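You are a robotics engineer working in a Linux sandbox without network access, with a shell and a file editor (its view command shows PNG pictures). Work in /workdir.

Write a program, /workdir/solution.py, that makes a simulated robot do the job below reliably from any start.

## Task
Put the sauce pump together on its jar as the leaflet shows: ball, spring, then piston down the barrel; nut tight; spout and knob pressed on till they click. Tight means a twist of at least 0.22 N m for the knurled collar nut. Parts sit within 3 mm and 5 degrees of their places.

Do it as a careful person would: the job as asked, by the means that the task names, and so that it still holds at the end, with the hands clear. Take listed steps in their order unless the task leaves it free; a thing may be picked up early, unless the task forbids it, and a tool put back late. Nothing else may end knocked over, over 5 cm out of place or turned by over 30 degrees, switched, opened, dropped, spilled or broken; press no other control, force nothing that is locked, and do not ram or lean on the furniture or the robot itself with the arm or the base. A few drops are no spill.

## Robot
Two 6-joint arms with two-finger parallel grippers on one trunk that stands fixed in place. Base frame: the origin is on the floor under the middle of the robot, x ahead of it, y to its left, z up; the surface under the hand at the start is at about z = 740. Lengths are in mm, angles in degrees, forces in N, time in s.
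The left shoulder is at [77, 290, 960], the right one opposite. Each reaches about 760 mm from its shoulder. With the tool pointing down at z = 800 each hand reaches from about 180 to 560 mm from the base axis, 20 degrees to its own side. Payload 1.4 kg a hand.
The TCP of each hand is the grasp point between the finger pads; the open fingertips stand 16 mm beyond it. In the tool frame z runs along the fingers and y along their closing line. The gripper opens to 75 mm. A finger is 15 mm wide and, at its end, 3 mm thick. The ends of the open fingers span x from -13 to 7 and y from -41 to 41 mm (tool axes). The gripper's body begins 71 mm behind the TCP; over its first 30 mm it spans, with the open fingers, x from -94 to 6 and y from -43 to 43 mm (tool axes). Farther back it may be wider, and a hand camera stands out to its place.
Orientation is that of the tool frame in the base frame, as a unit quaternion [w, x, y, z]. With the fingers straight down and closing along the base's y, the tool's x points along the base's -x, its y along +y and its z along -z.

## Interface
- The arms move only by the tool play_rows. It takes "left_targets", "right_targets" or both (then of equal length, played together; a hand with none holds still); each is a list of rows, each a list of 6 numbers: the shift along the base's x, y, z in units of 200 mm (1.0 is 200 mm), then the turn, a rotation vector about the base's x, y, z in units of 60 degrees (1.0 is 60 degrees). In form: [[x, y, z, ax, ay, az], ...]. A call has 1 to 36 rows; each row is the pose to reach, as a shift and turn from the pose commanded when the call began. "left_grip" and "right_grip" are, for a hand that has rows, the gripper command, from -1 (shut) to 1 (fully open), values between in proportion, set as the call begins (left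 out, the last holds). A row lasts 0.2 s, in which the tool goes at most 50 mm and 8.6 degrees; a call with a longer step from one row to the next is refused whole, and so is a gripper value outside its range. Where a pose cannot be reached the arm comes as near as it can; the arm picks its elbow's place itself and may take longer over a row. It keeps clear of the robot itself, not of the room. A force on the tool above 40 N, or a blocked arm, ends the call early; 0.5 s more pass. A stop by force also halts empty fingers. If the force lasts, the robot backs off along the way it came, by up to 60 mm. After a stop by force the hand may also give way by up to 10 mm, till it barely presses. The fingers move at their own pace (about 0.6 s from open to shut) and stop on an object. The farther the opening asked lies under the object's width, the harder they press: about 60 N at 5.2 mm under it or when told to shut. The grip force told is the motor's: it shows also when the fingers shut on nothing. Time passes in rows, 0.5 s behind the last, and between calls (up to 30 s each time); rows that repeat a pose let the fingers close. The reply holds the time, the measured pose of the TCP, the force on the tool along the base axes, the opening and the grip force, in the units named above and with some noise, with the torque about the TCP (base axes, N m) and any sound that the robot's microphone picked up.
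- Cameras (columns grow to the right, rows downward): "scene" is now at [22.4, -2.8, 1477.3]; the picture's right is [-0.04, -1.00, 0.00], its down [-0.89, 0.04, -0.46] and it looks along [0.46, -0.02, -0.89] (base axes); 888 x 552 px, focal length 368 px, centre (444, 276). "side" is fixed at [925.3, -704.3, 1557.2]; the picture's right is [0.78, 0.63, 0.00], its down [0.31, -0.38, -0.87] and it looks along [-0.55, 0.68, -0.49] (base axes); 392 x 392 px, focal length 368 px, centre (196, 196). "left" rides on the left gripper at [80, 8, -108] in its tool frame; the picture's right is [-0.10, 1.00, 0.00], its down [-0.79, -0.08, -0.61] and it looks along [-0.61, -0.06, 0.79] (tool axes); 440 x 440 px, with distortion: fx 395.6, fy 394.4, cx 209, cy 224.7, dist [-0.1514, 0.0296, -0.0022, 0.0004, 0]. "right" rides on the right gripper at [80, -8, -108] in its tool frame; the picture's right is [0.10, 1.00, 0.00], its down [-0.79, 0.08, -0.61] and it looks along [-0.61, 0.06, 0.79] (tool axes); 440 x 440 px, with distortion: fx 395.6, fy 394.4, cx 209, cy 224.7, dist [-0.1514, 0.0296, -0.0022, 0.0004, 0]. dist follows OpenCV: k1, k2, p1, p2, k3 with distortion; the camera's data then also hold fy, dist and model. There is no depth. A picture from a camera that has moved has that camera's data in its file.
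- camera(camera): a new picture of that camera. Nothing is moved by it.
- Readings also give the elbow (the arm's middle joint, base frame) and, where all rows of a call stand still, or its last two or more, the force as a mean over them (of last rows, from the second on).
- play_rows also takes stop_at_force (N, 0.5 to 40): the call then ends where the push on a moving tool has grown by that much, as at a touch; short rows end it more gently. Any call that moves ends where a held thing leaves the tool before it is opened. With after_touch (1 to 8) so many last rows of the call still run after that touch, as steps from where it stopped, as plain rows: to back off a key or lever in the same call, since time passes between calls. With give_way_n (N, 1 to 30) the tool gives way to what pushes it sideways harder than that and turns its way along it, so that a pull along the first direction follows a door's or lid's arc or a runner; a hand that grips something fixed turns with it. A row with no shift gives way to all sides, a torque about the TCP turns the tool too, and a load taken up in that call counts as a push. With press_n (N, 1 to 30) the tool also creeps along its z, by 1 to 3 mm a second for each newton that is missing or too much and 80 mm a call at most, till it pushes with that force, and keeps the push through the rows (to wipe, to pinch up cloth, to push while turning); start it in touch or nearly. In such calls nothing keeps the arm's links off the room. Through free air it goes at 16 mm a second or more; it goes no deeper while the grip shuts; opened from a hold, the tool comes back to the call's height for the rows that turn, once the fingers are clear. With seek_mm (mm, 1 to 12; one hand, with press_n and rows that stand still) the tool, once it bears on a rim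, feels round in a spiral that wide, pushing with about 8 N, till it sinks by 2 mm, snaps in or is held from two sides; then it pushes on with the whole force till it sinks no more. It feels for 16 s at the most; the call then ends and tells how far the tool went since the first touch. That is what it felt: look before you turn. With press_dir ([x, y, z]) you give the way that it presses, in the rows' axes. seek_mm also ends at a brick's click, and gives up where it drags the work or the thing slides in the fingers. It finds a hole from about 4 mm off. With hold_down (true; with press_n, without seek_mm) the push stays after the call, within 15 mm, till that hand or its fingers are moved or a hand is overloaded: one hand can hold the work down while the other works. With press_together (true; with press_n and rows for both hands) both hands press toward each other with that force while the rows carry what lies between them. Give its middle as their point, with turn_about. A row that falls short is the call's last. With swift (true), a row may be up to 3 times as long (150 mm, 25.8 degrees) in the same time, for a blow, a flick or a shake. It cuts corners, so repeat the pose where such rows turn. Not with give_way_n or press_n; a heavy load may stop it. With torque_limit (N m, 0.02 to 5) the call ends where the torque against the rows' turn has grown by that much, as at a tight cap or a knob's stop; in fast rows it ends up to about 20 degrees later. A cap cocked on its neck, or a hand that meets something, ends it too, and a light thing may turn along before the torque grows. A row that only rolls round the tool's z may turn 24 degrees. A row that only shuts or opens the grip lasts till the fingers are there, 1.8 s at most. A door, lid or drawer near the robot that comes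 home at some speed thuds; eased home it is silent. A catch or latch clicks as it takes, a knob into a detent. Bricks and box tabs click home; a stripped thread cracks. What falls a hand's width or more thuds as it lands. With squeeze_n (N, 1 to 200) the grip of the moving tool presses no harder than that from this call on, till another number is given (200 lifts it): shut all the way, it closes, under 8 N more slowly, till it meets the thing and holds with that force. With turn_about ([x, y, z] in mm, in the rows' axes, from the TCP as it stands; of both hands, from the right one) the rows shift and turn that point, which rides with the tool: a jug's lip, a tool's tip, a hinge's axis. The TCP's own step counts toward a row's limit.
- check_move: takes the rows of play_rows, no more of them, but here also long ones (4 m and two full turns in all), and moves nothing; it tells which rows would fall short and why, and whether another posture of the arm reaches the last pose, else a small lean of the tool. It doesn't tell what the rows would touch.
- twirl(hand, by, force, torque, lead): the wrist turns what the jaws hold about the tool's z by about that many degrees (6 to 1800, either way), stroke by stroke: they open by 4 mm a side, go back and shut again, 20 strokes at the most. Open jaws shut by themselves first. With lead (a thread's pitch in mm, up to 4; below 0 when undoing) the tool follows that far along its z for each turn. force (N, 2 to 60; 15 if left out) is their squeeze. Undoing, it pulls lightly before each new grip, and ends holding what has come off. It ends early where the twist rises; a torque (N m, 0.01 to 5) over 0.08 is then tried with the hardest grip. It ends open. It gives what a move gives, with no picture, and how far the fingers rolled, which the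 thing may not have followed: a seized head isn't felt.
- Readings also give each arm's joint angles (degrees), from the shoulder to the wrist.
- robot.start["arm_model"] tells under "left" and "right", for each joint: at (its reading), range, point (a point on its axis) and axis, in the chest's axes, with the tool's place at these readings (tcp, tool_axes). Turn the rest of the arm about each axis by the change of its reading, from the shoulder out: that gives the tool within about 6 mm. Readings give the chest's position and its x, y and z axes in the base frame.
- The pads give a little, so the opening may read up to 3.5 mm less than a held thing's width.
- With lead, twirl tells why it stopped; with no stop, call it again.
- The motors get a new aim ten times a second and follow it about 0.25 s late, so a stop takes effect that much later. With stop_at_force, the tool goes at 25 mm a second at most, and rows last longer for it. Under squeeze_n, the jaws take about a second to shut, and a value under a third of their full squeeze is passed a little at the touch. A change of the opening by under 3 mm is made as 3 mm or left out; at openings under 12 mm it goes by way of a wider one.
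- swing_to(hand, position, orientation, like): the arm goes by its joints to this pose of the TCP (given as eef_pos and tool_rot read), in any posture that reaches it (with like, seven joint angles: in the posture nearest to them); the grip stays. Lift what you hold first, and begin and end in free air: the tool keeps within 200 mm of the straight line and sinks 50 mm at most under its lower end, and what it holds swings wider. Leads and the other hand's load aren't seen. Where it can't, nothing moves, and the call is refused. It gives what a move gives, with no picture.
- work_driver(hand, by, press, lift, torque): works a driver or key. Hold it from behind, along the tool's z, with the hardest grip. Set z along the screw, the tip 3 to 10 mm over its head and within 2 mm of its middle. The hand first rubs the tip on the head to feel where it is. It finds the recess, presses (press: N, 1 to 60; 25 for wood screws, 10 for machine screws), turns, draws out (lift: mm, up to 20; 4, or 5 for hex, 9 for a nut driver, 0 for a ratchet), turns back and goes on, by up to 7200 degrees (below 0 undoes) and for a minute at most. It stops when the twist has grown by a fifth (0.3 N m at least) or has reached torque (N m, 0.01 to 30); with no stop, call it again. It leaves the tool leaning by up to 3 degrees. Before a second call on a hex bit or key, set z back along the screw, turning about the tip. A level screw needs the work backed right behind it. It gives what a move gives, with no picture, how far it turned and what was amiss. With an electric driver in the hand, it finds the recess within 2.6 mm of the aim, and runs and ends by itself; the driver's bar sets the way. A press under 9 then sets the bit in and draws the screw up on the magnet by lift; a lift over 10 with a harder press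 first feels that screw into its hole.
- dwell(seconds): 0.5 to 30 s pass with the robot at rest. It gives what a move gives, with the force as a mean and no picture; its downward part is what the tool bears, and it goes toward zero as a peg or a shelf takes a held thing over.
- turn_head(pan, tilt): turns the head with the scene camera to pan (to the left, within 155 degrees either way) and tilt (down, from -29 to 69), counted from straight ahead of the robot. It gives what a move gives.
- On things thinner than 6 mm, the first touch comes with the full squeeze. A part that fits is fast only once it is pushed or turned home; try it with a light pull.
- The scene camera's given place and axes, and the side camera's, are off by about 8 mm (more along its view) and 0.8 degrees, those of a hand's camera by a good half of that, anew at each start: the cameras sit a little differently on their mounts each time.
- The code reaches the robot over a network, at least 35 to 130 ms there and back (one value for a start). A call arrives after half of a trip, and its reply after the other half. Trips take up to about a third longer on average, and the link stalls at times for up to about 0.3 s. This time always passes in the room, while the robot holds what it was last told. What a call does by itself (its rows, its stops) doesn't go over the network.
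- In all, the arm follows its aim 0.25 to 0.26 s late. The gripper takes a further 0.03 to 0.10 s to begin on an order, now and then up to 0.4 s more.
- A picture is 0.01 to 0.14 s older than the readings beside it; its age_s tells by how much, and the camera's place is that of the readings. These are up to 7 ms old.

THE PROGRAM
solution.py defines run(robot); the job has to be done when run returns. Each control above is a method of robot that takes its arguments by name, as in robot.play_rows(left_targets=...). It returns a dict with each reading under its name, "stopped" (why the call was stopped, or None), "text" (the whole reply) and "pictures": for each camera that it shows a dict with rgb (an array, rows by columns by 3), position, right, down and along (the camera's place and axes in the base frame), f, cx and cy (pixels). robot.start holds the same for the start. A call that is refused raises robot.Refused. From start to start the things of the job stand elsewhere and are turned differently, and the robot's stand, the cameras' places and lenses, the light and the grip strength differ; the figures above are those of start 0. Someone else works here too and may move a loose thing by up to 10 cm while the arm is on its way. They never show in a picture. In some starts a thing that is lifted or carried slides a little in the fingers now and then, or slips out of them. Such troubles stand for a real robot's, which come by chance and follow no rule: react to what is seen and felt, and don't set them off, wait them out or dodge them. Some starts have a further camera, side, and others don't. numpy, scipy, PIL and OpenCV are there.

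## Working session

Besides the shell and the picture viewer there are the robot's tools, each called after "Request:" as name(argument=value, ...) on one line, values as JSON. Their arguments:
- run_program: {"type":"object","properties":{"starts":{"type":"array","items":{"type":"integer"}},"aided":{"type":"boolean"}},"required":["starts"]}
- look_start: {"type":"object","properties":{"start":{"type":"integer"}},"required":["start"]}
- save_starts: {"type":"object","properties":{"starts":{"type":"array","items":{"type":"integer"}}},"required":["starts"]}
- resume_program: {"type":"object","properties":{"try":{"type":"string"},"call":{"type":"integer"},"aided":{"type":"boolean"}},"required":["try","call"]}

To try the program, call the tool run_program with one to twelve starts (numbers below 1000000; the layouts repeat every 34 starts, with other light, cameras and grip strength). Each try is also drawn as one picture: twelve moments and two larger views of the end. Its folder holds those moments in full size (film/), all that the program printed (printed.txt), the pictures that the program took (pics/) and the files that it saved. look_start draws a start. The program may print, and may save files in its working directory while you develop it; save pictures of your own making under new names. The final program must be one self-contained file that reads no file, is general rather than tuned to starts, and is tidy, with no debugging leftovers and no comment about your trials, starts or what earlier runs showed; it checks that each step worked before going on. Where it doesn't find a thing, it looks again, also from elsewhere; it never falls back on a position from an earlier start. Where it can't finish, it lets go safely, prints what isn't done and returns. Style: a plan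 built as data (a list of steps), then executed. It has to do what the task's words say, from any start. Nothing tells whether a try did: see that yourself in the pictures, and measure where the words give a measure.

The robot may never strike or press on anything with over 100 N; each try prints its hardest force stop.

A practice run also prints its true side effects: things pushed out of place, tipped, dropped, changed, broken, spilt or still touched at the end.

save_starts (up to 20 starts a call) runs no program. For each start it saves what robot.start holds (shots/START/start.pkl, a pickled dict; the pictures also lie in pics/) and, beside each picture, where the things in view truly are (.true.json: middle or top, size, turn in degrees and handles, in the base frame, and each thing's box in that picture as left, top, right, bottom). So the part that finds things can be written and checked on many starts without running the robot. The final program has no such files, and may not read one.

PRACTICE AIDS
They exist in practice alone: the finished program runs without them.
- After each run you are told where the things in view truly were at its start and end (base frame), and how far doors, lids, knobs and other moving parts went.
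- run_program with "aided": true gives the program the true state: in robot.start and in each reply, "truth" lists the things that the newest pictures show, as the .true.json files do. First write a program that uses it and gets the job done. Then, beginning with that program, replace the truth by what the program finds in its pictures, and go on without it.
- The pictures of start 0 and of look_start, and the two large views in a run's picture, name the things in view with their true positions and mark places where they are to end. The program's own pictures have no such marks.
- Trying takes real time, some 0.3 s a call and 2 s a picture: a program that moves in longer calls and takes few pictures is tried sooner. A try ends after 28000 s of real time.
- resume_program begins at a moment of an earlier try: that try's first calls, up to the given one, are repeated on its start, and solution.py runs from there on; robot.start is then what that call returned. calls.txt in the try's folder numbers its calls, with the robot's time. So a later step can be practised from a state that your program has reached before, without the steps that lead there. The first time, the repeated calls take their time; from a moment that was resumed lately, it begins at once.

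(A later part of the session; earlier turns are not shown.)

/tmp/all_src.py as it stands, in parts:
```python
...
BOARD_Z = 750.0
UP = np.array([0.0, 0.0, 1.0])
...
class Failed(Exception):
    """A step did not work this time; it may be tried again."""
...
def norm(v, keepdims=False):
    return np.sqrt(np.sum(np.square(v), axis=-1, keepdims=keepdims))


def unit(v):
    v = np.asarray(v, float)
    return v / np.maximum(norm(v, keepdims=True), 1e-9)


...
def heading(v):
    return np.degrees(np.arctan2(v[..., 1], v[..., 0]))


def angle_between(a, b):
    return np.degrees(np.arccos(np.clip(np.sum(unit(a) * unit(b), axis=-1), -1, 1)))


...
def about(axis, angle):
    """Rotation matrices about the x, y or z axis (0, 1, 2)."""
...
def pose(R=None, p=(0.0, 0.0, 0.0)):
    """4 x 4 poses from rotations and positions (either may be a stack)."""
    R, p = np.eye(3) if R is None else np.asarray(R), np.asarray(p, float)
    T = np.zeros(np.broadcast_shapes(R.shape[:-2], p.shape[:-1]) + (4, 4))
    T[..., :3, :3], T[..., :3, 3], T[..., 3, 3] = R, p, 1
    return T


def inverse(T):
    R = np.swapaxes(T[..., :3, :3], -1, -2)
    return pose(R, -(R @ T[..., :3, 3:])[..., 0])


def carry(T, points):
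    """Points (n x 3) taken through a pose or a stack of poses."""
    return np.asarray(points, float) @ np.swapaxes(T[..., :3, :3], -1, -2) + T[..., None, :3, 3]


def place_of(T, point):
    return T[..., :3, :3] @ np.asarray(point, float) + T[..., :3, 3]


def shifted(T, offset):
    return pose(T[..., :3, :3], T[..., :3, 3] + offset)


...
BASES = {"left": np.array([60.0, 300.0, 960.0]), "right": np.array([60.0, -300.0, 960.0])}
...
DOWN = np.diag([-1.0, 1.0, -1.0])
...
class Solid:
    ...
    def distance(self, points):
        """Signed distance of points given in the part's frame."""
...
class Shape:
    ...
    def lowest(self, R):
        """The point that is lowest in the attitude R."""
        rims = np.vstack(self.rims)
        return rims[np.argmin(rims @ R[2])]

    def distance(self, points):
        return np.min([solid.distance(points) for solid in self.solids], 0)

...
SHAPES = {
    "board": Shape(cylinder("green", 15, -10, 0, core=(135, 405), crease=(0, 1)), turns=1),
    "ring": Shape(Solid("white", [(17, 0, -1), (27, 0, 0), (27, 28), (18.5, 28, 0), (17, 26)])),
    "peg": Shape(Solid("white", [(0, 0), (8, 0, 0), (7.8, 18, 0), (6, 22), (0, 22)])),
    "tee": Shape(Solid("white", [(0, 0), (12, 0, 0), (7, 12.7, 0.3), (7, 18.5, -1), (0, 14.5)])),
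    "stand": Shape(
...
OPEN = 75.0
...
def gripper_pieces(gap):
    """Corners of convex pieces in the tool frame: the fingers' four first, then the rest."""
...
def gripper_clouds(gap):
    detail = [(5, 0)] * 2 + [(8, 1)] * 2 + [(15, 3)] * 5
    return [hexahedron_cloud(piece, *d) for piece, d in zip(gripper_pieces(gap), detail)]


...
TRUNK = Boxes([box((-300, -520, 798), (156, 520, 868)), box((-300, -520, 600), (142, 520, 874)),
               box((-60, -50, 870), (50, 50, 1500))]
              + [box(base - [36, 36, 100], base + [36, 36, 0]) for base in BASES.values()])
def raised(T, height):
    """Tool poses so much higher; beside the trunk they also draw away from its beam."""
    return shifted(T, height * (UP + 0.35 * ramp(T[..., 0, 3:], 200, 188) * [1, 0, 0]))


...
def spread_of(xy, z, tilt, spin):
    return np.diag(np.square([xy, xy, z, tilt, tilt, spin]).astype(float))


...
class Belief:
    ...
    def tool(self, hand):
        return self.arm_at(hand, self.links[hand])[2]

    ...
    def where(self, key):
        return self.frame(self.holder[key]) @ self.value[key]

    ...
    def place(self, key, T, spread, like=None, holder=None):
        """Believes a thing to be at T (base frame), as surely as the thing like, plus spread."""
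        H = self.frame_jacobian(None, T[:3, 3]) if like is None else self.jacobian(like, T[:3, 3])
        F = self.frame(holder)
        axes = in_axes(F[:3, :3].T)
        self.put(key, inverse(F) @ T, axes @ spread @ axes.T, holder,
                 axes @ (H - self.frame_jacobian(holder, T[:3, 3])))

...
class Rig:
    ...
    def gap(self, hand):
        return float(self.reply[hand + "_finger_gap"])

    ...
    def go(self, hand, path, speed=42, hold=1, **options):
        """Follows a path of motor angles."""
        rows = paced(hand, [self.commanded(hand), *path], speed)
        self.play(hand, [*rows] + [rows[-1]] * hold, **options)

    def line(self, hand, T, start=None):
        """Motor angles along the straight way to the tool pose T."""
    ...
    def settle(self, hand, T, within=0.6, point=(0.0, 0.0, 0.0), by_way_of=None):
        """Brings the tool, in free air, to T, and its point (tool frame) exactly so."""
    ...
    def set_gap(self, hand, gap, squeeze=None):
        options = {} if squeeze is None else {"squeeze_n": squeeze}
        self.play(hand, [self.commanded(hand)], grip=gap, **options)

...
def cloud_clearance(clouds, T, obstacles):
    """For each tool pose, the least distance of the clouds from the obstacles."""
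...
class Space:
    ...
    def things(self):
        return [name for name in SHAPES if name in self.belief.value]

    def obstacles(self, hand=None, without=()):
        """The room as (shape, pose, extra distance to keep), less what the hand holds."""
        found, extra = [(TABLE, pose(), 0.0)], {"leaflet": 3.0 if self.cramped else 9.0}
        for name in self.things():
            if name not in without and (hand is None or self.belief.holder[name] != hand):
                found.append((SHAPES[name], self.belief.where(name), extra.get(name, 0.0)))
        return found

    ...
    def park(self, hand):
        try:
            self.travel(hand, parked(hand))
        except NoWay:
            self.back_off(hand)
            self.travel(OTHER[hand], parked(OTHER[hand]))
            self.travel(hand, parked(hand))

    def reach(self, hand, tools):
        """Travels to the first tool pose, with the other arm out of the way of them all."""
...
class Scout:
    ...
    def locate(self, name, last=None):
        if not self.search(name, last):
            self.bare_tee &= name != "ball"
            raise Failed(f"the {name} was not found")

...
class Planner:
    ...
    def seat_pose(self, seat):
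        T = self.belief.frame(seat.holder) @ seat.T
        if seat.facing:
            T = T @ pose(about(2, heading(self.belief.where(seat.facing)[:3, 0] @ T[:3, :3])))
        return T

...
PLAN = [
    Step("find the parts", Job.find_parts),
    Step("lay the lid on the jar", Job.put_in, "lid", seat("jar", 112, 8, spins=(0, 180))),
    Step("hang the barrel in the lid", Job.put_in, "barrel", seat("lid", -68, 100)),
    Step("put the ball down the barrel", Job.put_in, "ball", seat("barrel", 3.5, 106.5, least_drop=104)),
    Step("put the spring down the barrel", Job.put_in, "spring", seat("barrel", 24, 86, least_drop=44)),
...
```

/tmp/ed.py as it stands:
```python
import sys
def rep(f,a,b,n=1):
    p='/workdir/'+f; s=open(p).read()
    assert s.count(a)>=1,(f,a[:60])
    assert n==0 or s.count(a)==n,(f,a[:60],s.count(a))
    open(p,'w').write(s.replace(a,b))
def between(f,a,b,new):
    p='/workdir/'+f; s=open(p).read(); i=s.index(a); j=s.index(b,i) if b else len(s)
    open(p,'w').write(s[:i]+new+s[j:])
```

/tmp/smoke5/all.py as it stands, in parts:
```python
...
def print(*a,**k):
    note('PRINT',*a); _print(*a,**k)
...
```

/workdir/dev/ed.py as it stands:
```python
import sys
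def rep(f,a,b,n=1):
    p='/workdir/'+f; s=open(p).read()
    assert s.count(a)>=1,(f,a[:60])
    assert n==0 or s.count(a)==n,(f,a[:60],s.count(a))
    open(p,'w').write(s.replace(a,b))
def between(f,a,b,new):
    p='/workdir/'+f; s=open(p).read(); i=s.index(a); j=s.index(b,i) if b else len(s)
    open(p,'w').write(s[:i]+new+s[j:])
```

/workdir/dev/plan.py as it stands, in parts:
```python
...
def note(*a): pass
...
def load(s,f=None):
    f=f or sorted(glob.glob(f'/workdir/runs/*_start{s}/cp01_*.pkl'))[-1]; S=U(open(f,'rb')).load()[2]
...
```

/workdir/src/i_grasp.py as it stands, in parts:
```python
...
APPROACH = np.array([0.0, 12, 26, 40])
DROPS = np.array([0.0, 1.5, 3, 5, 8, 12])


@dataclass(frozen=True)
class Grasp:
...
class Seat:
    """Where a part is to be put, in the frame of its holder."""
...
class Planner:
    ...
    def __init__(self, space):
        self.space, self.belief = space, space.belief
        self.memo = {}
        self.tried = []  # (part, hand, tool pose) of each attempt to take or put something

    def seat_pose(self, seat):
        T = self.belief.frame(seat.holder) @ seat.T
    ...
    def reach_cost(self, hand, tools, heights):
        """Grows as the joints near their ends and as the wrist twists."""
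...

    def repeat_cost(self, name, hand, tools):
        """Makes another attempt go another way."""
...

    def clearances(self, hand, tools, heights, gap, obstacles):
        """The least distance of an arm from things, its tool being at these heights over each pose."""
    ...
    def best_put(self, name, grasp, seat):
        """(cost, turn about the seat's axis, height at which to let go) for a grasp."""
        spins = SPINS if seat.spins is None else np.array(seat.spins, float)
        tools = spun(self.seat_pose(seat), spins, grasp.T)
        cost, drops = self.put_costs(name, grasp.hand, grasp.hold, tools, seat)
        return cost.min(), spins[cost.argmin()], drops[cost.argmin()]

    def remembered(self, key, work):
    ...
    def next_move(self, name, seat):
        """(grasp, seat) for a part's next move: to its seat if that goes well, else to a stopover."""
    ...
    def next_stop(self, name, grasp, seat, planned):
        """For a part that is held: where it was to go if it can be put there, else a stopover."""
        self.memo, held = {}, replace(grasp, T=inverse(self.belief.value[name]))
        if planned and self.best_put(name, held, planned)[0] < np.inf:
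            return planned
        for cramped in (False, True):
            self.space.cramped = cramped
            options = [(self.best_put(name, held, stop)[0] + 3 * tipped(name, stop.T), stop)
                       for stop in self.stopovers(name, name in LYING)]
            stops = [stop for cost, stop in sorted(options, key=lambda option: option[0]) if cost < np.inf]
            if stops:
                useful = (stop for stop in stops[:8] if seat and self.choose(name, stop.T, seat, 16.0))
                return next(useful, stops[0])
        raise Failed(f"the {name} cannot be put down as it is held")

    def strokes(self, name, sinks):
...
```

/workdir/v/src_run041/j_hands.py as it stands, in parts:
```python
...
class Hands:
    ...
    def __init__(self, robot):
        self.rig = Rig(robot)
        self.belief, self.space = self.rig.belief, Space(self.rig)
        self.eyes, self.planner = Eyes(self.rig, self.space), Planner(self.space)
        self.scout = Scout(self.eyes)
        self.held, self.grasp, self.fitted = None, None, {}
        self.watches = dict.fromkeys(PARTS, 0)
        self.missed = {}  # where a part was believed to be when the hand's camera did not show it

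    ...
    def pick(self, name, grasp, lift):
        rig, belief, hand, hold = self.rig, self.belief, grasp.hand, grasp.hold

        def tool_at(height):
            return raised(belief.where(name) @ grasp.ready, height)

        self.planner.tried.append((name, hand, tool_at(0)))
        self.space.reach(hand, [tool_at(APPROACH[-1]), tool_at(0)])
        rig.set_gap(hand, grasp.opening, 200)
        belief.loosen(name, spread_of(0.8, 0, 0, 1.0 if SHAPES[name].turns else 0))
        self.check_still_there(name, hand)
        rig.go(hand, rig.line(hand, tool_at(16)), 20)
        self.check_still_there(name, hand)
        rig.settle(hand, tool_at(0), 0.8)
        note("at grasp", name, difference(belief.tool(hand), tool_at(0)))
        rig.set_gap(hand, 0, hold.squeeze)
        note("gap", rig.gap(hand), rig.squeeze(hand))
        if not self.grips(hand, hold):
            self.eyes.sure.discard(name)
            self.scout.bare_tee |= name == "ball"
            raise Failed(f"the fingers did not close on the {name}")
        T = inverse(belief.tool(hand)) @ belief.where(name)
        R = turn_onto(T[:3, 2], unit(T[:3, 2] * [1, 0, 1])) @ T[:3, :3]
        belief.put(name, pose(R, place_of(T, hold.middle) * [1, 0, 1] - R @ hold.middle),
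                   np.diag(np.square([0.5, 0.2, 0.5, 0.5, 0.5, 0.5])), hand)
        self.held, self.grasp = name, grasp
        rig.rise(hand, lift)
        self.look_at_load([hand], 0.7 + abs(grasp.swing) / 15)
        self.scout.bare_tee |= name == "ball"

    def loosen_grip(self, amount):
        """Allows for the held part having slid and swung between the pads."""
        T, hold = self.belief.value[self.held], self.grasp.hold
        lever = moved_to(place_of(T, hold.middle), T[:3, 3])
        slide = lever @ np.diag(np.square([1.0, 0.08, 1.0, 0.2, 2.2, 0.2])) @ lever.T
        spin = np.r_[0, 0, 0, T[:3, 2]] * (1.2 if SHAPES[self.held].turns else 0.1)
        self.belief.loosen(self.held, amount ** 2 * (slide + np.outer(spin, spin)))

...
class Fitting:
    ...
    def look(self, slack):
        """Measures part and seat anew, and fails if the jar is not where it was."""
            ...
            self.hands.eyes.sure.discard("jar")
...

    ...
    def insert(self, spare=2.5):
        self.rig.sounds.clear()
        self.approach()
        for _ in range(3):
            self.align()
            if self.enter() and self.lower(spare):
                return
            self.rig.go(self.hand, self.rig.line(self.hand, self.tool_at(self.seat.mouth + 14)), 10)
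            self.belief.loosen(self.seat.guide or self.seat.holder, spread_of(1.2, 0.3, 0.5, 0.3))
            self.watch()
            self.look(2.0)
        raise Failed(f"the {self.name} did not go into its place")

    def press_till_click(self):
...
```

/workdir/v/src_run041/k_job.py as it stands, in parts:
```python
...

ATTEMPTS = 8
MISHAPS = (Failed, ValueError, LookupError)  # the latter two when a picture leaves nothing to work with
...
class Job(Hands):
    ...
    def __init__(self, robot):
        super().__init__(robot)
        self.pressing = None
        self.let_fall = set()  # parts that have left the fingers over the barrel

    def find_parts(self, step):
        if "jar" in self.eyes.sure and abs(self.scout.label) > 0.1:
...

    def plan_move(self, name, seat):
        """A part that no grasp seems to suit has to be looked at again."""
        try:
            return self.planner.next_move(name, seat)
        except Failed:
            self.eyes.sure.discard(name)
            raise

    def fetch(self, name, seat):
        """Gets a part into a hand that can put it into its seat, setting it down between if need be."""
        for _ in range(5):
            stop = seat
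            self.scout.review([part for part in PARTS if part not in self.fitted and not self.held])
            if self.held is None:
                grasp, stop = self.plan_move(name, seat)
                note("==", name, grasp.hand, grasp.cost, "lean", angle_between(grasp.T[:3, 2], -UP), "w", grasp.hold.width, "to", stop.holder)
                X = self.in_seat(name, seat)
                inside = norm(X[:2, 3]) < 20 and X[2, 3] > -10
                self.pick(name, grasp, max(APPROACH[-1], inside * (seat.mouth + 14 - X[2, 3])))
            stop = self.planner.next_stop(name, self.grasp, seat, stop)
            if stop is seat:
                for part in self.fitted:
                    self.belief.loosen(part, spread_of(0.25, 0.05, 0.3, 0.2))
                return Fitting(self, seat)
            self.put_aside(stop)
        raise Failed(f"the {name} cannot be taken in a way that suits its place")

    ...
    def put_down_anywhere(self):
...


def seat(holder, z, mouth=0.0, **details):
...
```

```bash
cd /workdir && awk '/STEP 7/{f=1} f' runs/042_start310/log.txt | grep -E 'PRINT|find|sure|==|TRUTH|gap|DROP' | cut -c1-190 | head -50; sed -n 110,174p src/h_eyes.py; sed -n 1,86p src/h_find.py
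```

```text
[401] TRUTH nut [384.0, -279.0, 763.0] [739.0, 786.0] yaw -81.0 tilt 16 belief [ 384.1 -277.6  762.2] 747.37 90.3 16.54
[401] == nut right 2.53 lean 52.0 w 55.8 to lid
[413] gap 54.9 35.4
[421] DROPPED nut from [ 507.2 -133.8  856.8]
[421] PRINT set the nut on the lid's neck: INJECTED drop
[431] find nut 4 0.72: 0.90/0.64/1.00
[435] find nut 2 0.62: 0.86/0.60/1.00
[438] sure nut [572.8 -85.2 760.3] 169.49
[438] TRUTH nut [574.0, -88.0, 761.0] [738.0, 783.0] yaw -30.0 tilt 169 belief [572.8 -85.2 760.3] 775.56 90.06 169.49
[438] PRINT set the nut on the lid's neck: no grasp takes the nut to its place
[445] find nut 4 0.71: 0.90/0.63/1.00
[449] find nut 2 0.62: 0.86/0.59/1.00
[452] sure nut [572.8 -85.1 760.4] 169.31
[452] TRUTH nut [574.0, -88.0, 761.0] [738.0, 783.0] yaw -30.0 tilt 169 belief [572.8 -85.1 760.4] 775.63 90.03 169.31
[452] PRINT set the nut on the lid's neck: no grasp takes the nut to its place
[459] find nut 4 0.72: 0.90/0.66/1.00
[463] find nut 2 0.62: 0.86/0.57/1.00
[466] sure nut [572.8 -85.  760.3] 169.32
[466] TRUTH nut [574.0, -88.0, 761.0] [738.0, 783.0] yaw -30.0 tilt 169 belief [572.8 -85.  760.3] 775.58 90.08 169.32
[466] PRINT set the nut on the lid's neck: no grasp takes the nut to its place
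[473] find nut 4 0.72: 0.90/0.66/1.00
[477] find nut 2 0.60: 0.84/0.60/1.00
[480] find nut 2 0.62: 0.71/0.67/1.00
[483] find nut 2 0.59: 0.83/0.59/1.00
[486] sure nut [572.6 -85.1 760.4] 169.31
[486] TRUTH nut [574.0, -88.0, 761.0] [738.0, 783.0] yaw -30.0 tilt 169 belief [572.6 -85.1 760.4] 775.66 90.01 169.31
[486] PRINT set the nut on the lid's neck: no grasp takes the nut to its place
[493] find nut 4 0.72: 0.90/0.65/1.00
[497] find nut 2 0.56: 0.80/0.56/1.00
[500] find nut 2 0.76: 0.92/0.69/1.00
[503] sure nut [572.6 -85.1 760.5] 169.43
[503] TRUTH nut [574.0, -88.0, 761.0] [738.0, 783.0] yaw -30.0 tilt 169 belief [572.6 -85.1 760.5] 775.77 89.95 169.43
[503] PRINT set the nut on the lid's neck: no grasp takes the nut to its place
[511] find nut 4 0.71: 0.90/0.63/1.00
[515] find nut 2 0.60: 0.85/0.57/1.00
[518] sure nut [572.7 -85.2 760.4] 169.54
[518] TRUTH nut [574.0, -88.0, 761.0] [738.0, 783.0] yaw -30.0 tilt 169 belief [572.7 -85.2 760.4] 775.63 90.02 169.54
[518] PRINT set the nut on the lid's neck: no grasp takes the nut to its place
[525] find nut 4 0.72: 0.90/0.68/1.00
[529] find nut 2 0.61: 0.85/0.59/1.00
[532] find nut 3 0.63: 0.72/0.66/1.00
[535] sure nut [572.7 -85.2 761.1] 11.53
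[535] TRUTH nut [574.0, -88.0, 761.0] [738.0, 783.0] yaw -30.0 tilt 169 belief [572.7 -85.2 761.1] 745.88 89.97 11.53
[535] == nut left 2.26 lean 52.0 w 55.8 to lid
[548] gap 55.1 35.1
[656] PRINT set the nut on the lid's neck: the nut did not go into its place
[657] PRINT while stopping: the nut cannot be put down as it is held
[663] PRINT not done: from set the nut on the lid's neck
        """What share of a thing's edges can be matched; the estimate stays as it is."""
        fit = self.track(picture, [name], np.inf).get(name)
        return fit.matched if fit else 0.0

    @staticmethod
    def sees(fits, name):
        return name in fits and fits[name].accepted

    def look(self, camera, without=None):
        """Takes a picture and matches the things made sure of."""
        return self.track(self.shoot(camera), [name for name in TRACKED if name in self.sure - {without}])

    def hidden(self, name, places):
        """For places of a camera, how many of a thing's two ends and middle are behind something."""
        points = carry(self.belief.where(name), np.outer([0.2, 1, 1.8], SHAPES[name].middle))
        lines = points[:, None] + unit(places[:, None] - points)[:, :, None] * np.arange(16, 230, 12)[:, None]
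        gaps = TRUNK.distance(lines).min(-1) - 8
        for shape, X, _ in self.space.obstacles(without=(name, "board"))[1:]:
            gaps = np.minimum(gaps, shape.distance(carry(inverse(X), lines)).min(-1))
        return ramp(gaps, 14, 2).sum(-1)

    def viewpoints(self, hand, point, near, far, radius=40.0, other_arm=None, apart=None, pitch=45.0,
                   floor=0.0, whole=None):
        """Motor angles, best first, from which a hand's camera sees what is round a point.

        other_arm lists postures of the other arm to keep clear of; the view should cross the
        direction apart, look down by about pitch and show all of the thing named whole;
        the tool stays above floor.
        """
        belief, space = self.belief, self.space
        mount = belief.value[hand]
        turns = np.array(list(itertools.product(
            heading(point - BASES[hand]) + np.arange(-90, 91, 15), (-20, 0, 15, 30, 45, 60),
            (0, -40, 40, -80, 80), np.linspace(near, far, 5))))
        R = about(2, turns[:, 0]) @ about(1, -turns[:, 1]) @ about(2, turns[:, 2]) @ DOWN
        ray = mount[:3, :3] @ unit([0.0, -0.16, 1.0])
        T = pose(R, point - (R @ (mount[:3, 3] + turns[:, 3:] * ray)[..., None])[..., 0])
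        motors, room = belief.motors_for(hand, T)
        sight = R @ ray
        cost = ((turns[:, 3] - near) / 60 + np.abs(90 - angle_between(sight, -UP) - pitch) / 25
                + np.maximum(10 - room, 0) / 5 + np.abs(motors - belief.motors[hand]).sum(1) / 250)
        if apart is not None:
            cost += 2 * np.abs(unit(sight[:, :2]) @ unit(apart[:2])) ** 2
        order = np.flatnonzero((room > 3) & (T[:, 2, 3] > floor))
        if whole and len(order):
            cost[order] += 2 * self.hidden(whole, point - sight[order] * turns[order, 3:])
        order = order[np.argsort(cost[order])]
        arms = [o for q in other_arm or [None] for o in space.arm_obstacles(OTHER[hand], q)]
        obstacles, clouds = space.obstacles(hand) + arms, gripper_clouds(OPEN) + space.load(hand)
        for some in np.array_split(order, len(order) // 40 + 1):
            some = some[space.clearance(hand, motors[some], clouds, obstacles) > 16] if len(some) else some
            for i in some:
                line = point - np.outer(np.arange(radius + 10, turns[i, 3], 8), sight[i])
                if min(shape.distance(carry(inverse(X), line)).min()
                       for shape, X, _ in [*obstacles, (TRUNK, pose(), 0.0)]) > 9:
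                    yield motors[i]


LEAST_SHARE = {"board": 0.06, "jar": 0.2, "leaflet": 0.4, "piston": 0.1, "barrel": 0.12, "lid": 0.2}
# How much less than their edges some things' fits are to be trusted.
LOOSE_FIT = {"ball": spread_of(1.5, 3, 0.1, 0.1), "spring": spread_of(0.35, 0.8, 0.5, 0.5),
             "piston": spread_of(0.15, 0.4, 0.35, 0.35),
             "leaflet": spread_of(4, 4, 1, 1), "board": spread_of(0.4, 0.4, 0.1, 0.1)}


# ---------------------------------------------------------------- searching

@dataclass(frozen=True)
class Looks:
    """What tells a thing in a picture: a colour, where on it that is, and how it may have tipped."""
    colour: str
    mark: tuple
    size: float
    least_colour: float = 0.4
    tilts: tuple = ()
    rare_tilts: tuple = ()
    least_worth: float = 0.5
    perches: tuple = ()  # the things on top of which it may have come to lie


LOOKS = {
    "leaflet": Looks("white", (73, 0, 132), 240),
    "jar": Looks("black", (0, 0, 115), 100, 0.3),
    "lid": Looks("white", (0, 0, 12), 90, 0.4, (), (20, 42), perches=("jar", "ring")),
    "nut": Looks("black", (0, 0, 20), 45, 0.4, (18,), (90, 180), perches=("lid",)),
    "bush": Looks("yellow", (0, 0, 12), 32, 0.4, (32,), (LYING["bush"], 180), perches=("lid",)),
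    "knob": Looks("brown", (0, 0, 13), 28, 0.3, (27,), (90, 180), perches=("lid",)),
    "piston": Looks("blue", (0, 0, 8), 18, 0.2, (LYING["piston"],), (50, 72), perches=("lid",)),
    "barrel": Looks("white", (0, 0, 95), 40, 0.2, (LYING["barrel"],), (60, 180)),
    "spout": Looks("white", (0, 0, 17), 22, 0.4, (), (90,)),
    "spring": Looks("wire", (0, 0, 32), 24, 0.6, (LYING["spring"],), perches=("lid",)),
    "ball": Looks("mirror", (0, 0, 7.5), 13, least_worth=0.68, perches=("lid",)),
}
SQUAT = ("lid", "nut", "bush", "knob")  # these can stay leaning on the board's edge
TOPS = {"lid": (67, 52, 12), "jar": (65, 50, 120), "ring": (32, 32, 28)}  # half length, half width, height


def attitudes(name, tilts):
    """Orientations to try for a thing at these tilts."""
    turns = SHAPES[name].turns
    for tilt in tilts:
        period = 360 / turns if turns else 0 if tilt % 180 == 0 else 180 if name == "spring" else 360
        yaws = np.arange(0, period, 12 if SHAPES[name].size > 30 else 24) if period else [0.0]
        edges = np.arange(0, 360, 45 if name == "lid" else 180) if turns and tilt else [0]
        for yaw, edge in itertools.product(yaws, edges):
            yield about(2, yaw + edge) @ about(0, float(tilt)) @ about(2, -float(edge))


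class Finder:
    """Finds things that are not where they were believed to be, or not yet known."""

    def __init__(self, eyes):
        self.eyes, self.belief, self.space = eyes, eyes.belief, eyes.space

    def on_level(self, picture, uv, z):
        """Where the rays through pixels meet a level plane."""
        camera = self.belief.where(picture.camera)
        rays = picture.ray(np.asarray(uv, float)) @ camera[:3, :3].T
        return camera[:3, 3] + rays * ((z - camera[2, 3]) / np.minimum(rays[..., 2:], -0.05))

    def off_board(self, points):
        """How far points lie outside the board's outline; below 0 inside."""
        p = np.abs(carry(inverse(self.belief.where("board")), points)[..., :2])
        solid = SHAPES["board"].solids[0]
        return norm(np.maximum(p - solid.core, 0)) + np.minimum((p - solid.core).max(-1), 0) - solid.corners[1, 0]

    def find_board(self, picture):
        green = cv2.morphologyEx(np.uint8(picture.colours["green"] > 0.5), cv2.MORPH_OPEN, disk(3))
        _, labels, stats, _ = cv2.connectedComponentsWithStats(cv2.dilate(green, disk(15)))
        if len(stats) < 2:
            return False
        v, u = np.nonzero(green * (labels == 1 + stats[1:, cv2.CC_STAT_AREA].argmax()))
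        points = self.on_level(picture, np.c_[u, v], BOARD_Z)[:, :2].astype(np.float32)
        centre, sides, angle = cv2.minAreaRect(points)
        yaw = angle + 90 * (sides[0] > sides[1])
        best = (0, None)
        for turn in (0, 180):
            self.belief.put("board", pose(about(2, yaw + turn), [*centre, BOARD_Z]), spread_of(15, 0.1, 0.02, 2))
            for name, X in FIXTURES.items():
                self.belief.put(name, X, spread_of(0.2, 0.1, 0.05, 0.2), "board")
            whiteness = sum(View(picture, SHAPES[name], self.belief.relative(name, picture.camera)[0])
                            .scores(list(itertools.product(range(-6, 7, 2), repeat=2)))[1].max()
                            for name in ("ring", "peg", "tee"))
            best = max(best, (whiteness, self.belief.value["board"]), key=lambda option: option[0])
        self.belief.value["board"] = best[1]
        if self.eyes.sees(self.eyes.track(picture, ["board", "ring", "tee", "peg"]), "board"):
            return True
        for name in ("board", *FIXTURES):
            self.belief.forget(name)
        return False
```

```bash
cd /workdir && grep -hE 'sure (nut|knob|bush) ' runs/0[34]*/log.txt | wc -l; grep -E 'sure (nut|knob|bush) ' runs/0[34]*/log.txt | awk '$NF>42' | cut -c1-110; grep -hE 'find (nut|knob|bush) ' runs/04*/log.txt | awk '{print $3, int($5*10)/10}' | sort | uniq -c | tr '\n' ';'
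```

```text
194
runs/042_start310/log.txt:[438] sure nut [572.8 -85.2 760.3] 169.49
runs/042_start310/log.txt:[452] sure nut [572.8 -85.1 760.4] 169.31
runs/042_start310/log.txt:[466] sure nut [572.8 -85.  760.3] 169.32
runs/042_start310/log.txt:[486] sure nut [572.6 -85.1 760.4] 169.31
runs/042_start310/log.txt:[503] sure nut [572.6 -85.1 760.5] 169.43
runs/042_start310/log.txt:[518] sure nut [572.7 -85.2 760.4] 169.54
runs/042_start318/log.txt:[401] sure nut [ 465.  -154.2  765.5] 179.98
runs/042_start318/log.txt:[414] sure nut [ 465.  -154.   765.5] 179.98
runs/042_start318/log.txt:[427] sure nut [ 465.1 -154.1  765.5] 179.98
runs/042_start318/log.txt:[440] sure nut [ 465.  -154.2  765.5] 179.98
runs/042_start318/log.txt:[453] sure nut [ 465.1 -154.2  765.5] 179.98
runs/042_start318/log.txt:[466] sure nut [ 465.1 -154.2  765.5] 179.98
runs/042_start318/log.txt:[479] sure nut [ 465.  -154.2  765.5] 179.98
      1 bush 0;      9 bush 0.7;     38 bush 0.8;      1 knob 0.6;     19 knob 0.7;     20 knob 0.8;      2 nut 0.5;      8 nut 0.6;     11 nut 0.7;     42 nut 0.8;      1 nut 0.9;
```

```bash
cd /workdir && for d in runs/03[3-9]_* runs/04*; do grep -hE "did not (go into|click)" $d/printed.txt | sort | uniq -c | sed "s|^|$(basename $d)|" | cut -c1-120; done; sed -n 1,60p src/a_math.py | grep -E '^def |^[A-Z_]+ =' | cut -c1-120; grep -nE '^(def|class) |^    def ' src/a_math.py src/b_shapes.py src/e_belief.py | cut -d: -f3- | tr -s ' ' | tr '\n' ' ' | cut -c1-3500
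```

```text
042_start310      1 set the nut on the lid's neck: the nut did not go into its place
TABLE_Z = 740.0
BOARD_Z = 750.0
UP = np.array([0.0, 0.0, 1.0])
RAD = np.pi / 180
def norm(v, keepdims=False):
def unit(v):
def ramp(value, low, high):
def wrap(angle):
def heading(v):
def angle_between(a, b):
def rot(vector):
class Failed(Exception): class NoWay(Failed): def norm(v, keepdims=False): def unit(v): def ramp(value, low, high): def wrap(angle): def heading(v): def angle_between(a, b): def rot(vector): def rotvec(R): def about(axis, angle): def turn_onto(a, b): def pose(R=None, p=(0.0, 0.0, 0.0)): def inverse(T): def carry(T, points): def place_of(T, point): def shifted(T, offset): def nudged(T, delta): def difference(T, base): def skew(v): def tilt_of(T): def chain(hand, q): def forward(hand, q): def room_of(q): def solve(hand, T): def gravity_torques(hand, q): def reading_pose(reply, hand): def camera_pose(picture): class Solid:  def __init__(self, colour, profile, core=(0.0, 0.0), at=None):  def _distance_field(self):  def distance(self, points):  def ring(self, r, z, spacing):  def skin(self, spacing):  def outline(self, eye, spacing):  def hides(self, points, eye, slack): def cylinder(colour, radius, z0, z1, at=None, core=(0.0, 0.0), crease=(1, 1)): class MirrorBall(Solid):  def __init__(self, radius):  def outline(self, eye, spacing): def tube(colour, radius, path): class Shape:  def __init__(self, *solids, turns=0):  def lowest(self, R):  def distance(self, points):  def hides(self, points, eye, slack=-0.35): def spread_of(xy, z, tilt, spin): def moved_to(origin, point): def in_axes(R): class Belief:  def __init__(self, start):  def span(self, key):  def put(self, key, value, spread, holder=None, follows=None):  def loosen(self, key, spread):  def follow(self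, hand, tool_reading, via=()):  def joint_error(self, hand, q):  def base_error(self, hand):  def arm_at(self, hand, motors):  def tool(self, hand):  def motors_for(self, hand, T):  def frame(self, holder):  def where(self, key):  def arm_jacobian(self, hand, point):  def frame_jacobian(self, holder, point):  def jacobian(self, key, point):  def relative(self, key, frame):  def place(self, key, T, spread, like=None, holder=None):  def forget(self, key):  def update(self, H, shift, information, noise):  def insist(self, H, residual, sigma):  def _shift(self, deltas): 
```

```bash
cd /workdir && cat > /tmp/e.py <<'E'
exec(open('/workdir/dev/ed.py').read())
f='src/i_grasp.py'
rep(f,'''DROPS = np.array([0.0, 1.5, 3, 5, 8, 12])
''','''DROPS = np.array([0.0, 1.5, 3, 5, 8, 12])
SHOVE = np.arange(0.0, 81, 5)  # the way along which a cornered part may be slid
SHOVE_HEIGHT = 4.5             # of the fingertips
''')
rep(f,'''        self.tried = []  # (part, hand, tool pose) of each attempt to take or put something
''','''        self.tried = []  # (part, hand, tool pose) of each attempt to take or put something
        self.taken_from = None  # the pose in which the held part was picked up
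''')
rep(f,'''        return cost.min(), spins[cost.argmin()], drops[cost.argmin()]
''','''        return cost.min(), spins[cost.argmin()], np.nan_to_num(drops[cost.argmin()], posinf=seat.least_drop + 2)
''')
rep(f,'''        """For a part that is held: where it was to go if it can be put there, else a stopover."""
''','''        """For a part that is held: where it was to go, else a stopover, else where it came from."""
''')
rep(f,'''        raise Failed(f"the {name} cannot be put down as it is held")
''','''        return Seat(None, self.taken_from, spins=(0,))

    def ways_out(self, name):
        """Level shifts that bring a cornered part into more room or nearer to an arm, best first."""
        T, ways = self.belief.where(name), []
        points, others = carry(T, SHAPES[name].points), self.space.obstacles(without=(name,))[1:]
        if points[:, 2].min() > BOARD_Z - 4:
            others = self.space.obstacles(without=(name, "board"))[1:]
        for direction in about(2, np.arange(0.0, 360, 22.5))[:, :, 0]:
            shifts = np.outer(SHOVE, direction)
            gaps = {shape: shape.distance(carry(inverse(X), points + shifts[:, None])).min(1)
                    for shape, X, _ in [*others, (TRUNK, pose(), 0.0)]}
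            free = np.cumprod(np.all([gap > min(gap[0], 3) - 0.7 for gap in gaps.values()], 0))
            room = np.min([gap for shape, gap in gaps.items() if shape is not SHAPES["board"]], 0)
            places = place_of(T, SHAPES[name].middle) + shifts
            far = np.min([norm((places - base)[:, :2]) for base in BASES.values()], 0)
            worth = (np.minimum(room, 60) - np.maximum(far - 430, 0) / 2 - np.maximum(np.abs(places[:, 1]) - 400, 0)
                     - SHOVE / 20)
            gain = free * (worth - worth[0])
            if gain.max() > 6:
                ways.append((gain.max(), shifts[gain.argmax()]))
        return [shift for _, shift in sorted(ways, key=lambda way: -way[0])]

    def shove(self, name):
        """(hand, tool pose, shift) with which shut fingers slide a cornered part out."""
        T, clouds = self.belief.where(name), gripper_clouds(0)
        others, own = self.space.obstacles(without=(name,)), [(SHAPES[name], T, 0.0)]
        turns = np.array(list(itertools.product(np.arange(0.0, 360, 30), (0, 20, 35, 50), (0, 60, -60, 180))))
        R = about(2, turns[:, 0]) @ about(1, -turns[:, 1]) @ about(2, turns[:, 2]) @ DOWN
        tips = np.einsum("nij,kj->nki", R, gripper_pieces(0)[0])
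        tips = tips[np.arange(len(R)), tips[..., 2].argmin(1)]
        low = place_of(T, SHAPES[name].lowest(T[:3, :3]))[2] + SHOVE_HEIGHT
        for shift, hand in itertools.product(self.ways_out(name), BASES):
            tools = pose(R, np.r_[place_of(T, SHAPES[name].middle)[:2], low] - tips)
            backed = np.zeros(len(R))
            for _ in range(45):
                backed += 2 * (cloud_clearance(clouds[:2], shifted(tools, -np.outer(backed, unit(shift))), own) < 3)
            tools = shifted(tools, -np.outer(backed, unit(shift)))
            cost = turns[:, 1] / 25 + self.repeat_cost(name, hand, tools)
            for share in np.linspace(0, 1, 5):
                along, heights = shifted(tools, share * shift), APPROACH if share in (0, 1) else [0.0]
                cost += self.reach_cost(hand, along, heights) / 5
                some = np.flatnonzero(cost < np.inf)
                if len(some):
                    gaps = self.clearances(hand, along[some], heights, 0, others + own * (share == 0))
                    cost[some[gaps < 1.5]] = np.inf
            if cost.min() < np.inf:
                return hand, tools[cost.argmin()], shift
        raise Failed(f"the {name} can be neither taken nor slid to where it could be")
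''')
f='src/j_hands.py'
rep(f,'''        self.held, self.grasp, self.fitted = None, None, {}
''','''        self.held, self.grasp, self.fitted = None, None, {}
        self.misfits = 0  # how often the part has refused to go in since it was picked up
''')
rep(f,'''        T = inverse(belief.tool(hand)) @ belief.where(name)
        R = turn_onto''','''        self.planner.taken_from, self.misfits = belief.where(name), 0
        T = inverse(belief.tool(hand)) @ belief.where(name)
        R = turn_onto''')
rep(f,'''    def loosen_grip(self, amount):''','''    def slide_out(self, name):
        """Slides a cornered part into the open with the tips of the shut fingers."""
        hand, T, shift = self.planner.shove(name)
        note("== shove", name, hand, T[:3, 3], angle_between(T[:3, 2], -UP), shift)
        self.planner.tried.append((name, hand, T))
        self.rig.set_gap(hand, 0, 15)
        self.space.reach(hand, [raised(T, APPROACH[-1]), T])
        self.eyes.look(hand)
        self.rig.settle(hand, raised(T, 14), 1.5)
        self.rig.settle(hand, T, 1.0)
        self.eyes.sure.discard(name)
        self.belief.place(name, shifted(self.belief.where(name), shift), spread_of(8, 1, 3, 20))
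        self.rig.go(hand, self.rig.line(hand, shifted(T, shift)), 4)
        self.rig.go(hand, self.rig.line(hand, raised(shifted(T, shift - 5 * unit(shift)), APPROACH[-1])), 14)
        self.space.park(hand)
        self.rig.set_gap(hand, OPEN, 200)

    def loosen_grip(self, amount):''')
rep(f,'''        raise Failed(f"the {self.name} did not go into its place")
''','''        self.hands.misfits += 1
        raise Failed(f"the {self.name} did not go into its place")
''')
f='src/k_job.py'
between(f,'    def plan_move(self','    def fetch(','''    def plan_move(self, name, seat):
        """A part that no grasp suits is looked at again and, if that does not help, slid into the open."""
        try:
            return self.planner.next_move(name, seat)
        except Failed:
            self.eyes.sure.discard(name)
            if name in self.cornered:
                self.slide_out(name)
            self.cornered.add(name)
            raise

''')
rep(f,'''        self.let_fall = set()  # parts that have left the fingers over the barrel
''','''        self.let_fall = set()  # parts that have left the fingers over the barrel
        self.cornered = set()  # parts for which there was once no grasp
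''')
rep(f,'''        for _ in range(5):
            stop = seat
''','''        if self.held and self.misfits >= 2:
            self.put_down_anywhere()
            self.scout.locate(name)
        for _ in range(5):
            stop = seat
''')
rep(f,'ATTEMPTS = 8','ATTEMPTS = 10')
E
python3 /tmp/e.py; cat runs/041_start301/pics/436_scene.json | head -c 500; echo; cat > dev/shove.py <<'E'
__name__='x'; exec(open('/workdir/dev/plan.py').read())
import json
job=load(267); b=job.belief
c=json.load(open('/workdir/runs/041_start301/pics/436_scene.json'))
def back(u,v,z):
    r=np.array(c['along'])+np.array(c['right'])*(u-c['cx'])/c['f']+np.array(c['down'])*(v-c['cy'])/c['f']; p=np.array(c['position']); return p+r*(z-p[2])/r[2]
k=2664/2576
head,tip,corner=back(386*k,197*k,752),back(375*k,217*k,746),back(374*k,218*k,740); print(head,tip,corner)
L=b.where('leaflet'); pts=carry(L,SHAPES['leaflet'].points); low=pts[pts[:,2]<pts[:,2].min()+4]; print(low[low[:,1].argmin()],heading(L[:3,0]))
E
python3 dev/shove.py
```

```text
{"position": [23.1, 0.0, 1477.9], "right": [0.0001, -1.0, 0.0], "down": [-0.8836, -0.0001, -0.4683], "along": [0.4683, 0.0, -0.8836], "f": 330.1, "cx": 444.0, "cy": 276.0, "age_s": 0.051}
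[638.09 126.19 752.  ] [570.72 153.74 746.  ] [571.7  157.57 740.  ]
[566.86 156.71 740.55] -4.5942366602033395
```

```bash
cd /workdir && cat >> dev/shove.py <<'E'
d=low[low[:,1].argmin()]-corner; head+=d*[1,1,0]; tip+=d*[1,1,0]
for st in PLAN[1:5]: b.place(st.part,job.planner.seat_pose(st.seat),np.eye(6),st.seat.holder,st.seat.holder)
st=PLAN[5]; n='piston'; R=about(2,heading(tip-head))@about(1,94.5)
T=pose(R,head-R@[0,0,7]); T[2,3]=740-R[2]@SHAPES[n].lowest(R); b.place(n,T,np.eye(6))
for k in range(3):
    t=time.time()
    try: g,stop=job.planner.next_move(n,st.seat); print('grasp',g.hand,g.cost,time.time()-t); break
    except Failed as e: print(e,time.time()-t)
    t=time.time(); print([w.round() for w in job.planner.ways_out(n)])
    hand,X,shift=job.planner.shove(n); print(hand,X[:3,3],X[:3,2],shift,time.time()-t)
    b.place(n,shifted(b.where(n),shift),np.eye(6))
E
timeout 550 python3 dev/shove.py
```

```text
[638.09 126.19 752.  ] [570.72 153.74 746.  ] [571.7  157.57 740.  ]
[566.86 156.71 740.55] -4.5942366602033395
no grasp takes the piston to its place 14.048224449157715
[array([-53., -53.,   0.]), array([-25., -60.,   0.]), array([-51., -21.,   0.]), array([ -0., -65.,   0.]), array([-55.,   0.,   0.]), array([ 27., -65.,   0.]), array([-53.,  53.,   0.]), array([-51.,  21.,   0.]), array([ 53., -53.,   0.]), array([-31.,  74.,   0.]), array([ 74., -31.,   0.]), array([80.,  0.,  0.]), array([74., 31.,  0.]), array([57., 57.,  0.])]Traceback (most recent call last):
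  File "/workdir/dev/shove.py", line 19, in <module>
    hand,X,shift=job.planner.shove(n); print(hand,X[:3,3],X[:3,2],shift,time.time()-t)
                 ~~~~~~~~~~~~~~~~~^^^
  File "/tmp/all_src.py", line 2568, in shove
    gaps = self.clearances(hand, along[some], heights, 0, others + own * (share == 0))
                                                                   ~~~~^~~~~~~~~~~~~~
TypeError: can't multiply sequence by non-int of type 'numpy.bool'
```

```bash
cd /workdir && cat > /tmp/e.py <<'E'
exec(open('/workdir/dev/ed.py').read())
f='src/i_grasp.py'
rep(f,"others + own * (share == 0))","others if share else others + own)")
rep(f,"""            free = np.cumprod(np.all([gap > min(gap[0], 3) - 0.7 for gap in gaps.values()], 0))
""","""            free = np.cumprod(np.all([gap >= np.minimum(gap[0] + SHOVE / 12, 2) for gap in gaps.values()], 0))
""")
E
python3 /tmp/e.py; timeout 550 python3 dev/shove.py | tail -n +3
```

```text
no grasp takes the piston to its place 15.306610345840454
[array([-53., -53.,   0.]), array([-25., -60.,   0.]), array([-51., -21.,   0.]), array([ -0., -65.,   0.]), array([-55.,   0.,   0.]), array([ 27., -65.,   0.]), array([ 53., -53.,   0.])]Traceback (most recent call last):
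  File "/workdir/dev/shove.py", line 19, in <module>
    hand,X,shift=job.planner.shove(n); print(hand,X[:3,3],X[:3,2],shift,time.time()-t)
                 ~~~~~~~~~~~~~~~~~^^^
  File "/tmp/all_src.py", line 2572, in shove
    raise Failed(f"the {name} can be neither taken nor slid to where it could be")
x.Failed: the piston can be neither taken nor slid to where it could be
```

```bash
cd /workdir && sed -i '/^for k in range(3):/,$d' dev/shove.py && cp dev/shove.py dev/shove0.py && cat >> dev/shove.py <<'E'
P=job.planner; name=n; clouds=gripper_clouds(0)
others, own = P.space.obstacles(without=(name,)), [(SHAPES[name], T, 0.0)]
turns = np.array(list(itertools.product(np.arange(0.0, 360, 30), (0, 20, 35, 50,62), (0, 60, -60, 180))))
R = about(2, turns[:, 0]) @ about(1, -turns[:, 1]) @ about(2, turns[:, 2]) @ DOWN
tips = np.einsum("nij,kj->nki", R, gripper_pieces(0)[0]); tips = tips[np.arange(len(R)), tips[..., 2].argmin(1)]
low=744.5
print(BASES)
for shift, hand in itertools.product(P.ways_out(name), ['left']):
    tools = pose(R, np.r_[place_of(T, SHAPES[name].middle)[:2], low] - tips); backed = np.zeros(len(R))
    for _ in range(45): backed += 2 * (cloud_clearance(clouds[:2], shifted(tools, -np.outer(backed, unit(shift))), own) < 3)
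    tools = shifted(tools, -np.outer(backed, unit(shift)))
    ok=P.reach_cost(hand,tools,APPROACH)<np.inf
    g=P.clearances(hand,tools[ok],[0.],0,others+own); g2=P.clearances(hand,tools[ok],APPROACH,0,others+own)
    print(shift.round(),ok.sum(),np.sort(g)[::-1][:4],np.sort(g2)[::-1][:4],turns[ok][g2.argmax()],backed[ok][g2.argmax()])
E
python3 dev/shove.py | tail -n +3
```

```text
{'left': array([ 60., 300., 960.]), 'right': array([  60., -300.,  960.])}
[-53. -53.   0.] 28 [-0.31 -0.32 -1.87 -2.05] [-0.31 -0.32 -1.87 -2.05] [30. 50.  0.] 26.0
[-25. -60.   0.] 28 [-0.24 -0.31 -0.59 -1.39] [-0.24 -0.31 -0.59 -1.39] [300.  35.  60.] 14.0
[-51. -21.   0.] 24 [-0.31 -0.32 -0.32 -3.76] [-0.31 -0.32 -0.32 -3.76] [30. 50.  0.] 36.0
[ -0. -65.   0.] 34 [-4.31 -4.38 -4.98 -5.23] [-4.31 -4.38 -4.98 -5.23] [330.  20.  60.] 14.0
[-55.   0.   0.] 15 [-5.36 -5.91 -7.66 -8.69] [-5.36 -5.91 -7.66 -8.69] [330.  50.   0.] 54.0
[ 27. -65.   0.] 38 [-4.   -7.75 -8.   -8.75] [-4.   -7.75 -8.   -8.75] [330.  50.   0.] 20.0
[ 53. -53.   0.] 55 [-3.08 -3.81 -4.41 -4.53] [-3.08 -3.81 -4.41 -4.53] [270.  20.   0.] 54.0
```

```bash
cd /workdir && cat >> dev/shove.py <<'E'
    i=np.flatnonzero(ok)[g2.argmax()]
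    print('   ',[(nm,[round(cloud_clearance([c],tools[i:i+1],[o])[0],1) for c in clouds[:5]]) for nm,o in zip(['table']+[t for t in P.space.things() if t!=name]+['own'],others+own) if cloud_clearance(clouds,tools[i:i+1],[o])[0]<5], P.space.cramped)
E
python3 dev/shove.py | tail -n +4 | sed 's/np.float64//g' | head -8
```

```text
[-53. -53.   0.] 28 [-0.31 -0.32 -1.87 -2.05] [-0.31 -0.32 -1.87 -2.05] [30. 50.  0.] 26.0
    [('table', [(4.5), (4.5), (20.4), (20.4), (25.0)]), ('board', [(25.0), (25.0), (25.0), (25.0), (25.0)]), ('leaflet', [(9.6), (4.4), (-10.2), (-11.0), (-11.7)]), ('own', [(3.6), (6.6), (4.0), (6.2), (25.0)])] False
[-25. -60.   0.] 28 [-0.24 -0.31 -0.59 -1.39] [-0.24 -0.31 -0.59 -1.39] [300.  35.  60.] 14.0
    [('table', [(4.5), (3.0), (25.0), (21.8), (25.0)]), ('leaflet', [(-0.2), (1.6), (-10.5), (-10.8), (-13.0)]), ('own', [(4.8), (7.6), (19.4), (21.3), (25.0)])] False
[-51. -21.   0.] 24 [-0.31 -0.32 -0.32 -3.76] [-0.31 -0.32 -0.32 -3.76] [30. 50.  0.] 36.0
    [('table', [(4.5), (4.5), (20.4), (20.4), (25.0)]), ('board', [(25.0), (25.0), (25.0), (25.0), (25.0)]), ('leaflet', [(23.4), (18.5), (-6.8), (-10.8), (-12.0)]), ('own', [(3.5), (6.8), (3.3), (5.9), (25.0)])] False
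[ -0. -65.   0.] 34 [-4.31 -4.38 -4.98 -5.23] [-4.31 -4.38 -4.98 -5.23] [330.  20.  60.] 14.0
    [('table', [(4.5), (3.6), (25.0), (25.0), (25.0)]), ('leaflet', [(-4.3), (-6.6), (-10.8), (-10.7), (-11.5)]), ('own', [(3.7), (5.9), (17.0), (17.4), (25.0)])] False
```

```bash
cd /workdir && cp dev/shove0.py dev/shove.py && cat >> dev/shove.py <<'E'
P=job.planner; name=n; clouds=gripper_clouds(0); P.space.cramped=True
others, own = P.space.obstacles(without=(name,)), [(SHAPES[name], T, 0.0)]
turns = np.array(list(itertools.product(np.arange(0.0, 360, 20), (0, 20, 35, 48,60), (0, 45,-45,90, -90, 180),(1,.2,1.8))))
R = about(2, turns[:, 0]) @ about(1, -turns[:, 1]) @ about(2, turns[:, 2]) @ DOWN
tips = np.einsum("nij,kj->nki", R, gripper_pieces(0)[0]); tips = tips[np.arange(len(R)), tips[..., 2].argmin(1)]
low=744.5
for shift, hand in itertools.product(P.ways_out(name), BASES):
    at=carry(T,np.outer(turns[:,3],SHAPES[name].middle)); at[:,2]=low
    tools = pose(R, at - tips); backed = np.zeros(len(R))
    for _ in range(45): backed += 2 * (cloud_clearance(clouds[:2], shifted(tools, -np.outer(backed, unit(shift))), own) < 3)
    tools = shifted(tools, -np.outer(backed, unit(shift)))
    ok=P.reach_cost(hand,tools,APPROACH)<np.inf
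    if not ok.any(): continue
    g=P.clearances(hand,tools[ok],[0.],0,others+own); g2=P.clearances(hand,tools[ok],APPROACH,0,others+own)
    print(hand,shift.round(),ok.sum(),np.sort(g)[::-1][:4],np.sort(g2)[::-1][:4],turns[ok][g2.argmax()],backed[ok][g2.argmax()])
E
python3 dev/shove.py | tail -n +3
```

```text
left [-53. -53.   0.] 237 [-0.   -0.27 -1.36 -2.  ] [-0.   -0.27 -1.36 -2.  ] [40. 48. 45.  1.] 26.0
right [-53. -53.   0.] 8 [-3.6 -3.6 -3.6 -3.6] [-3.6 -3.6 -3.6 -3.6] [  0.   60.  -45.    1.8] 18.0
left [-25. -60.   0.] 262 [-0.25 -0.26 -0.39 -0.4 ] [-0.25 -0.26 -0.39 -0.4 ] [  0.  48. -45.   1.] 20.0
right [-25. -60.   0.] 12 [-3.6 -3.6 -3.6 -3.6] [-3.6 -3.6 -3.6 -3.6] [  0.   60.  -45.    1.8] 16.0
left [-51. -21.   0.] 208 [-0.23 -1.18 -1.37 -1.55] [-0.23 -1.18 -1.37 -1.55] [320.   20.  -45.    1.8] 36.0
right [-51. -21.   0.] 3 [-3.6 -3.6 -3.6] [-3.6 -3.6 -3.6] [  0.   60.  -45.    1.8] 26.0
left [ -0. -65.   0.] 293 [-0.   -0.   -0.16 -0.17] [-0.   -0.   -0.16 -0.17] [300.  48.  45.   1.] 14.0
right [ -0. -65.   0.] 16 [-1.25 -2.5  -3.   -3.25] [-1.25 -2.5  -3.   -3.25] [ 40.   48.  -90.    1.8] 30.0
left [-55.   0.   0.] 165 [ 1.63 -0.   -0.5  -0.74] [ 0.83 -0.   -0.5  -0.74] [  0.   35.  -90.    0.2] 32.0
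left [ 27. -65.   0.] 325 [3.58 3.29 2.78 2.74] [3.58 3.29 2.78 2.74] [340.   48.  -45.    1.8] 24.0
right [ 27. -65.   0.] 21 [1.84 1.6  0.82 0.4 ] [1.84 1.6  0.82 0.4 ] [80.  48.  45.   1.8] 18.0
left [ 53. -53.   0.] 382 [4.47 4.46 4.45 4.45] [4.47 4.46 4.45 4.45] [340.   20.  -45.    1.8] 30.0
right [ 53. -53.   0.] 34 [4.23 3.02 2.84 2.84] [4.23 3.02 2.84 2.84] [ 20.   35.  -90.    1.8] 18.0
```

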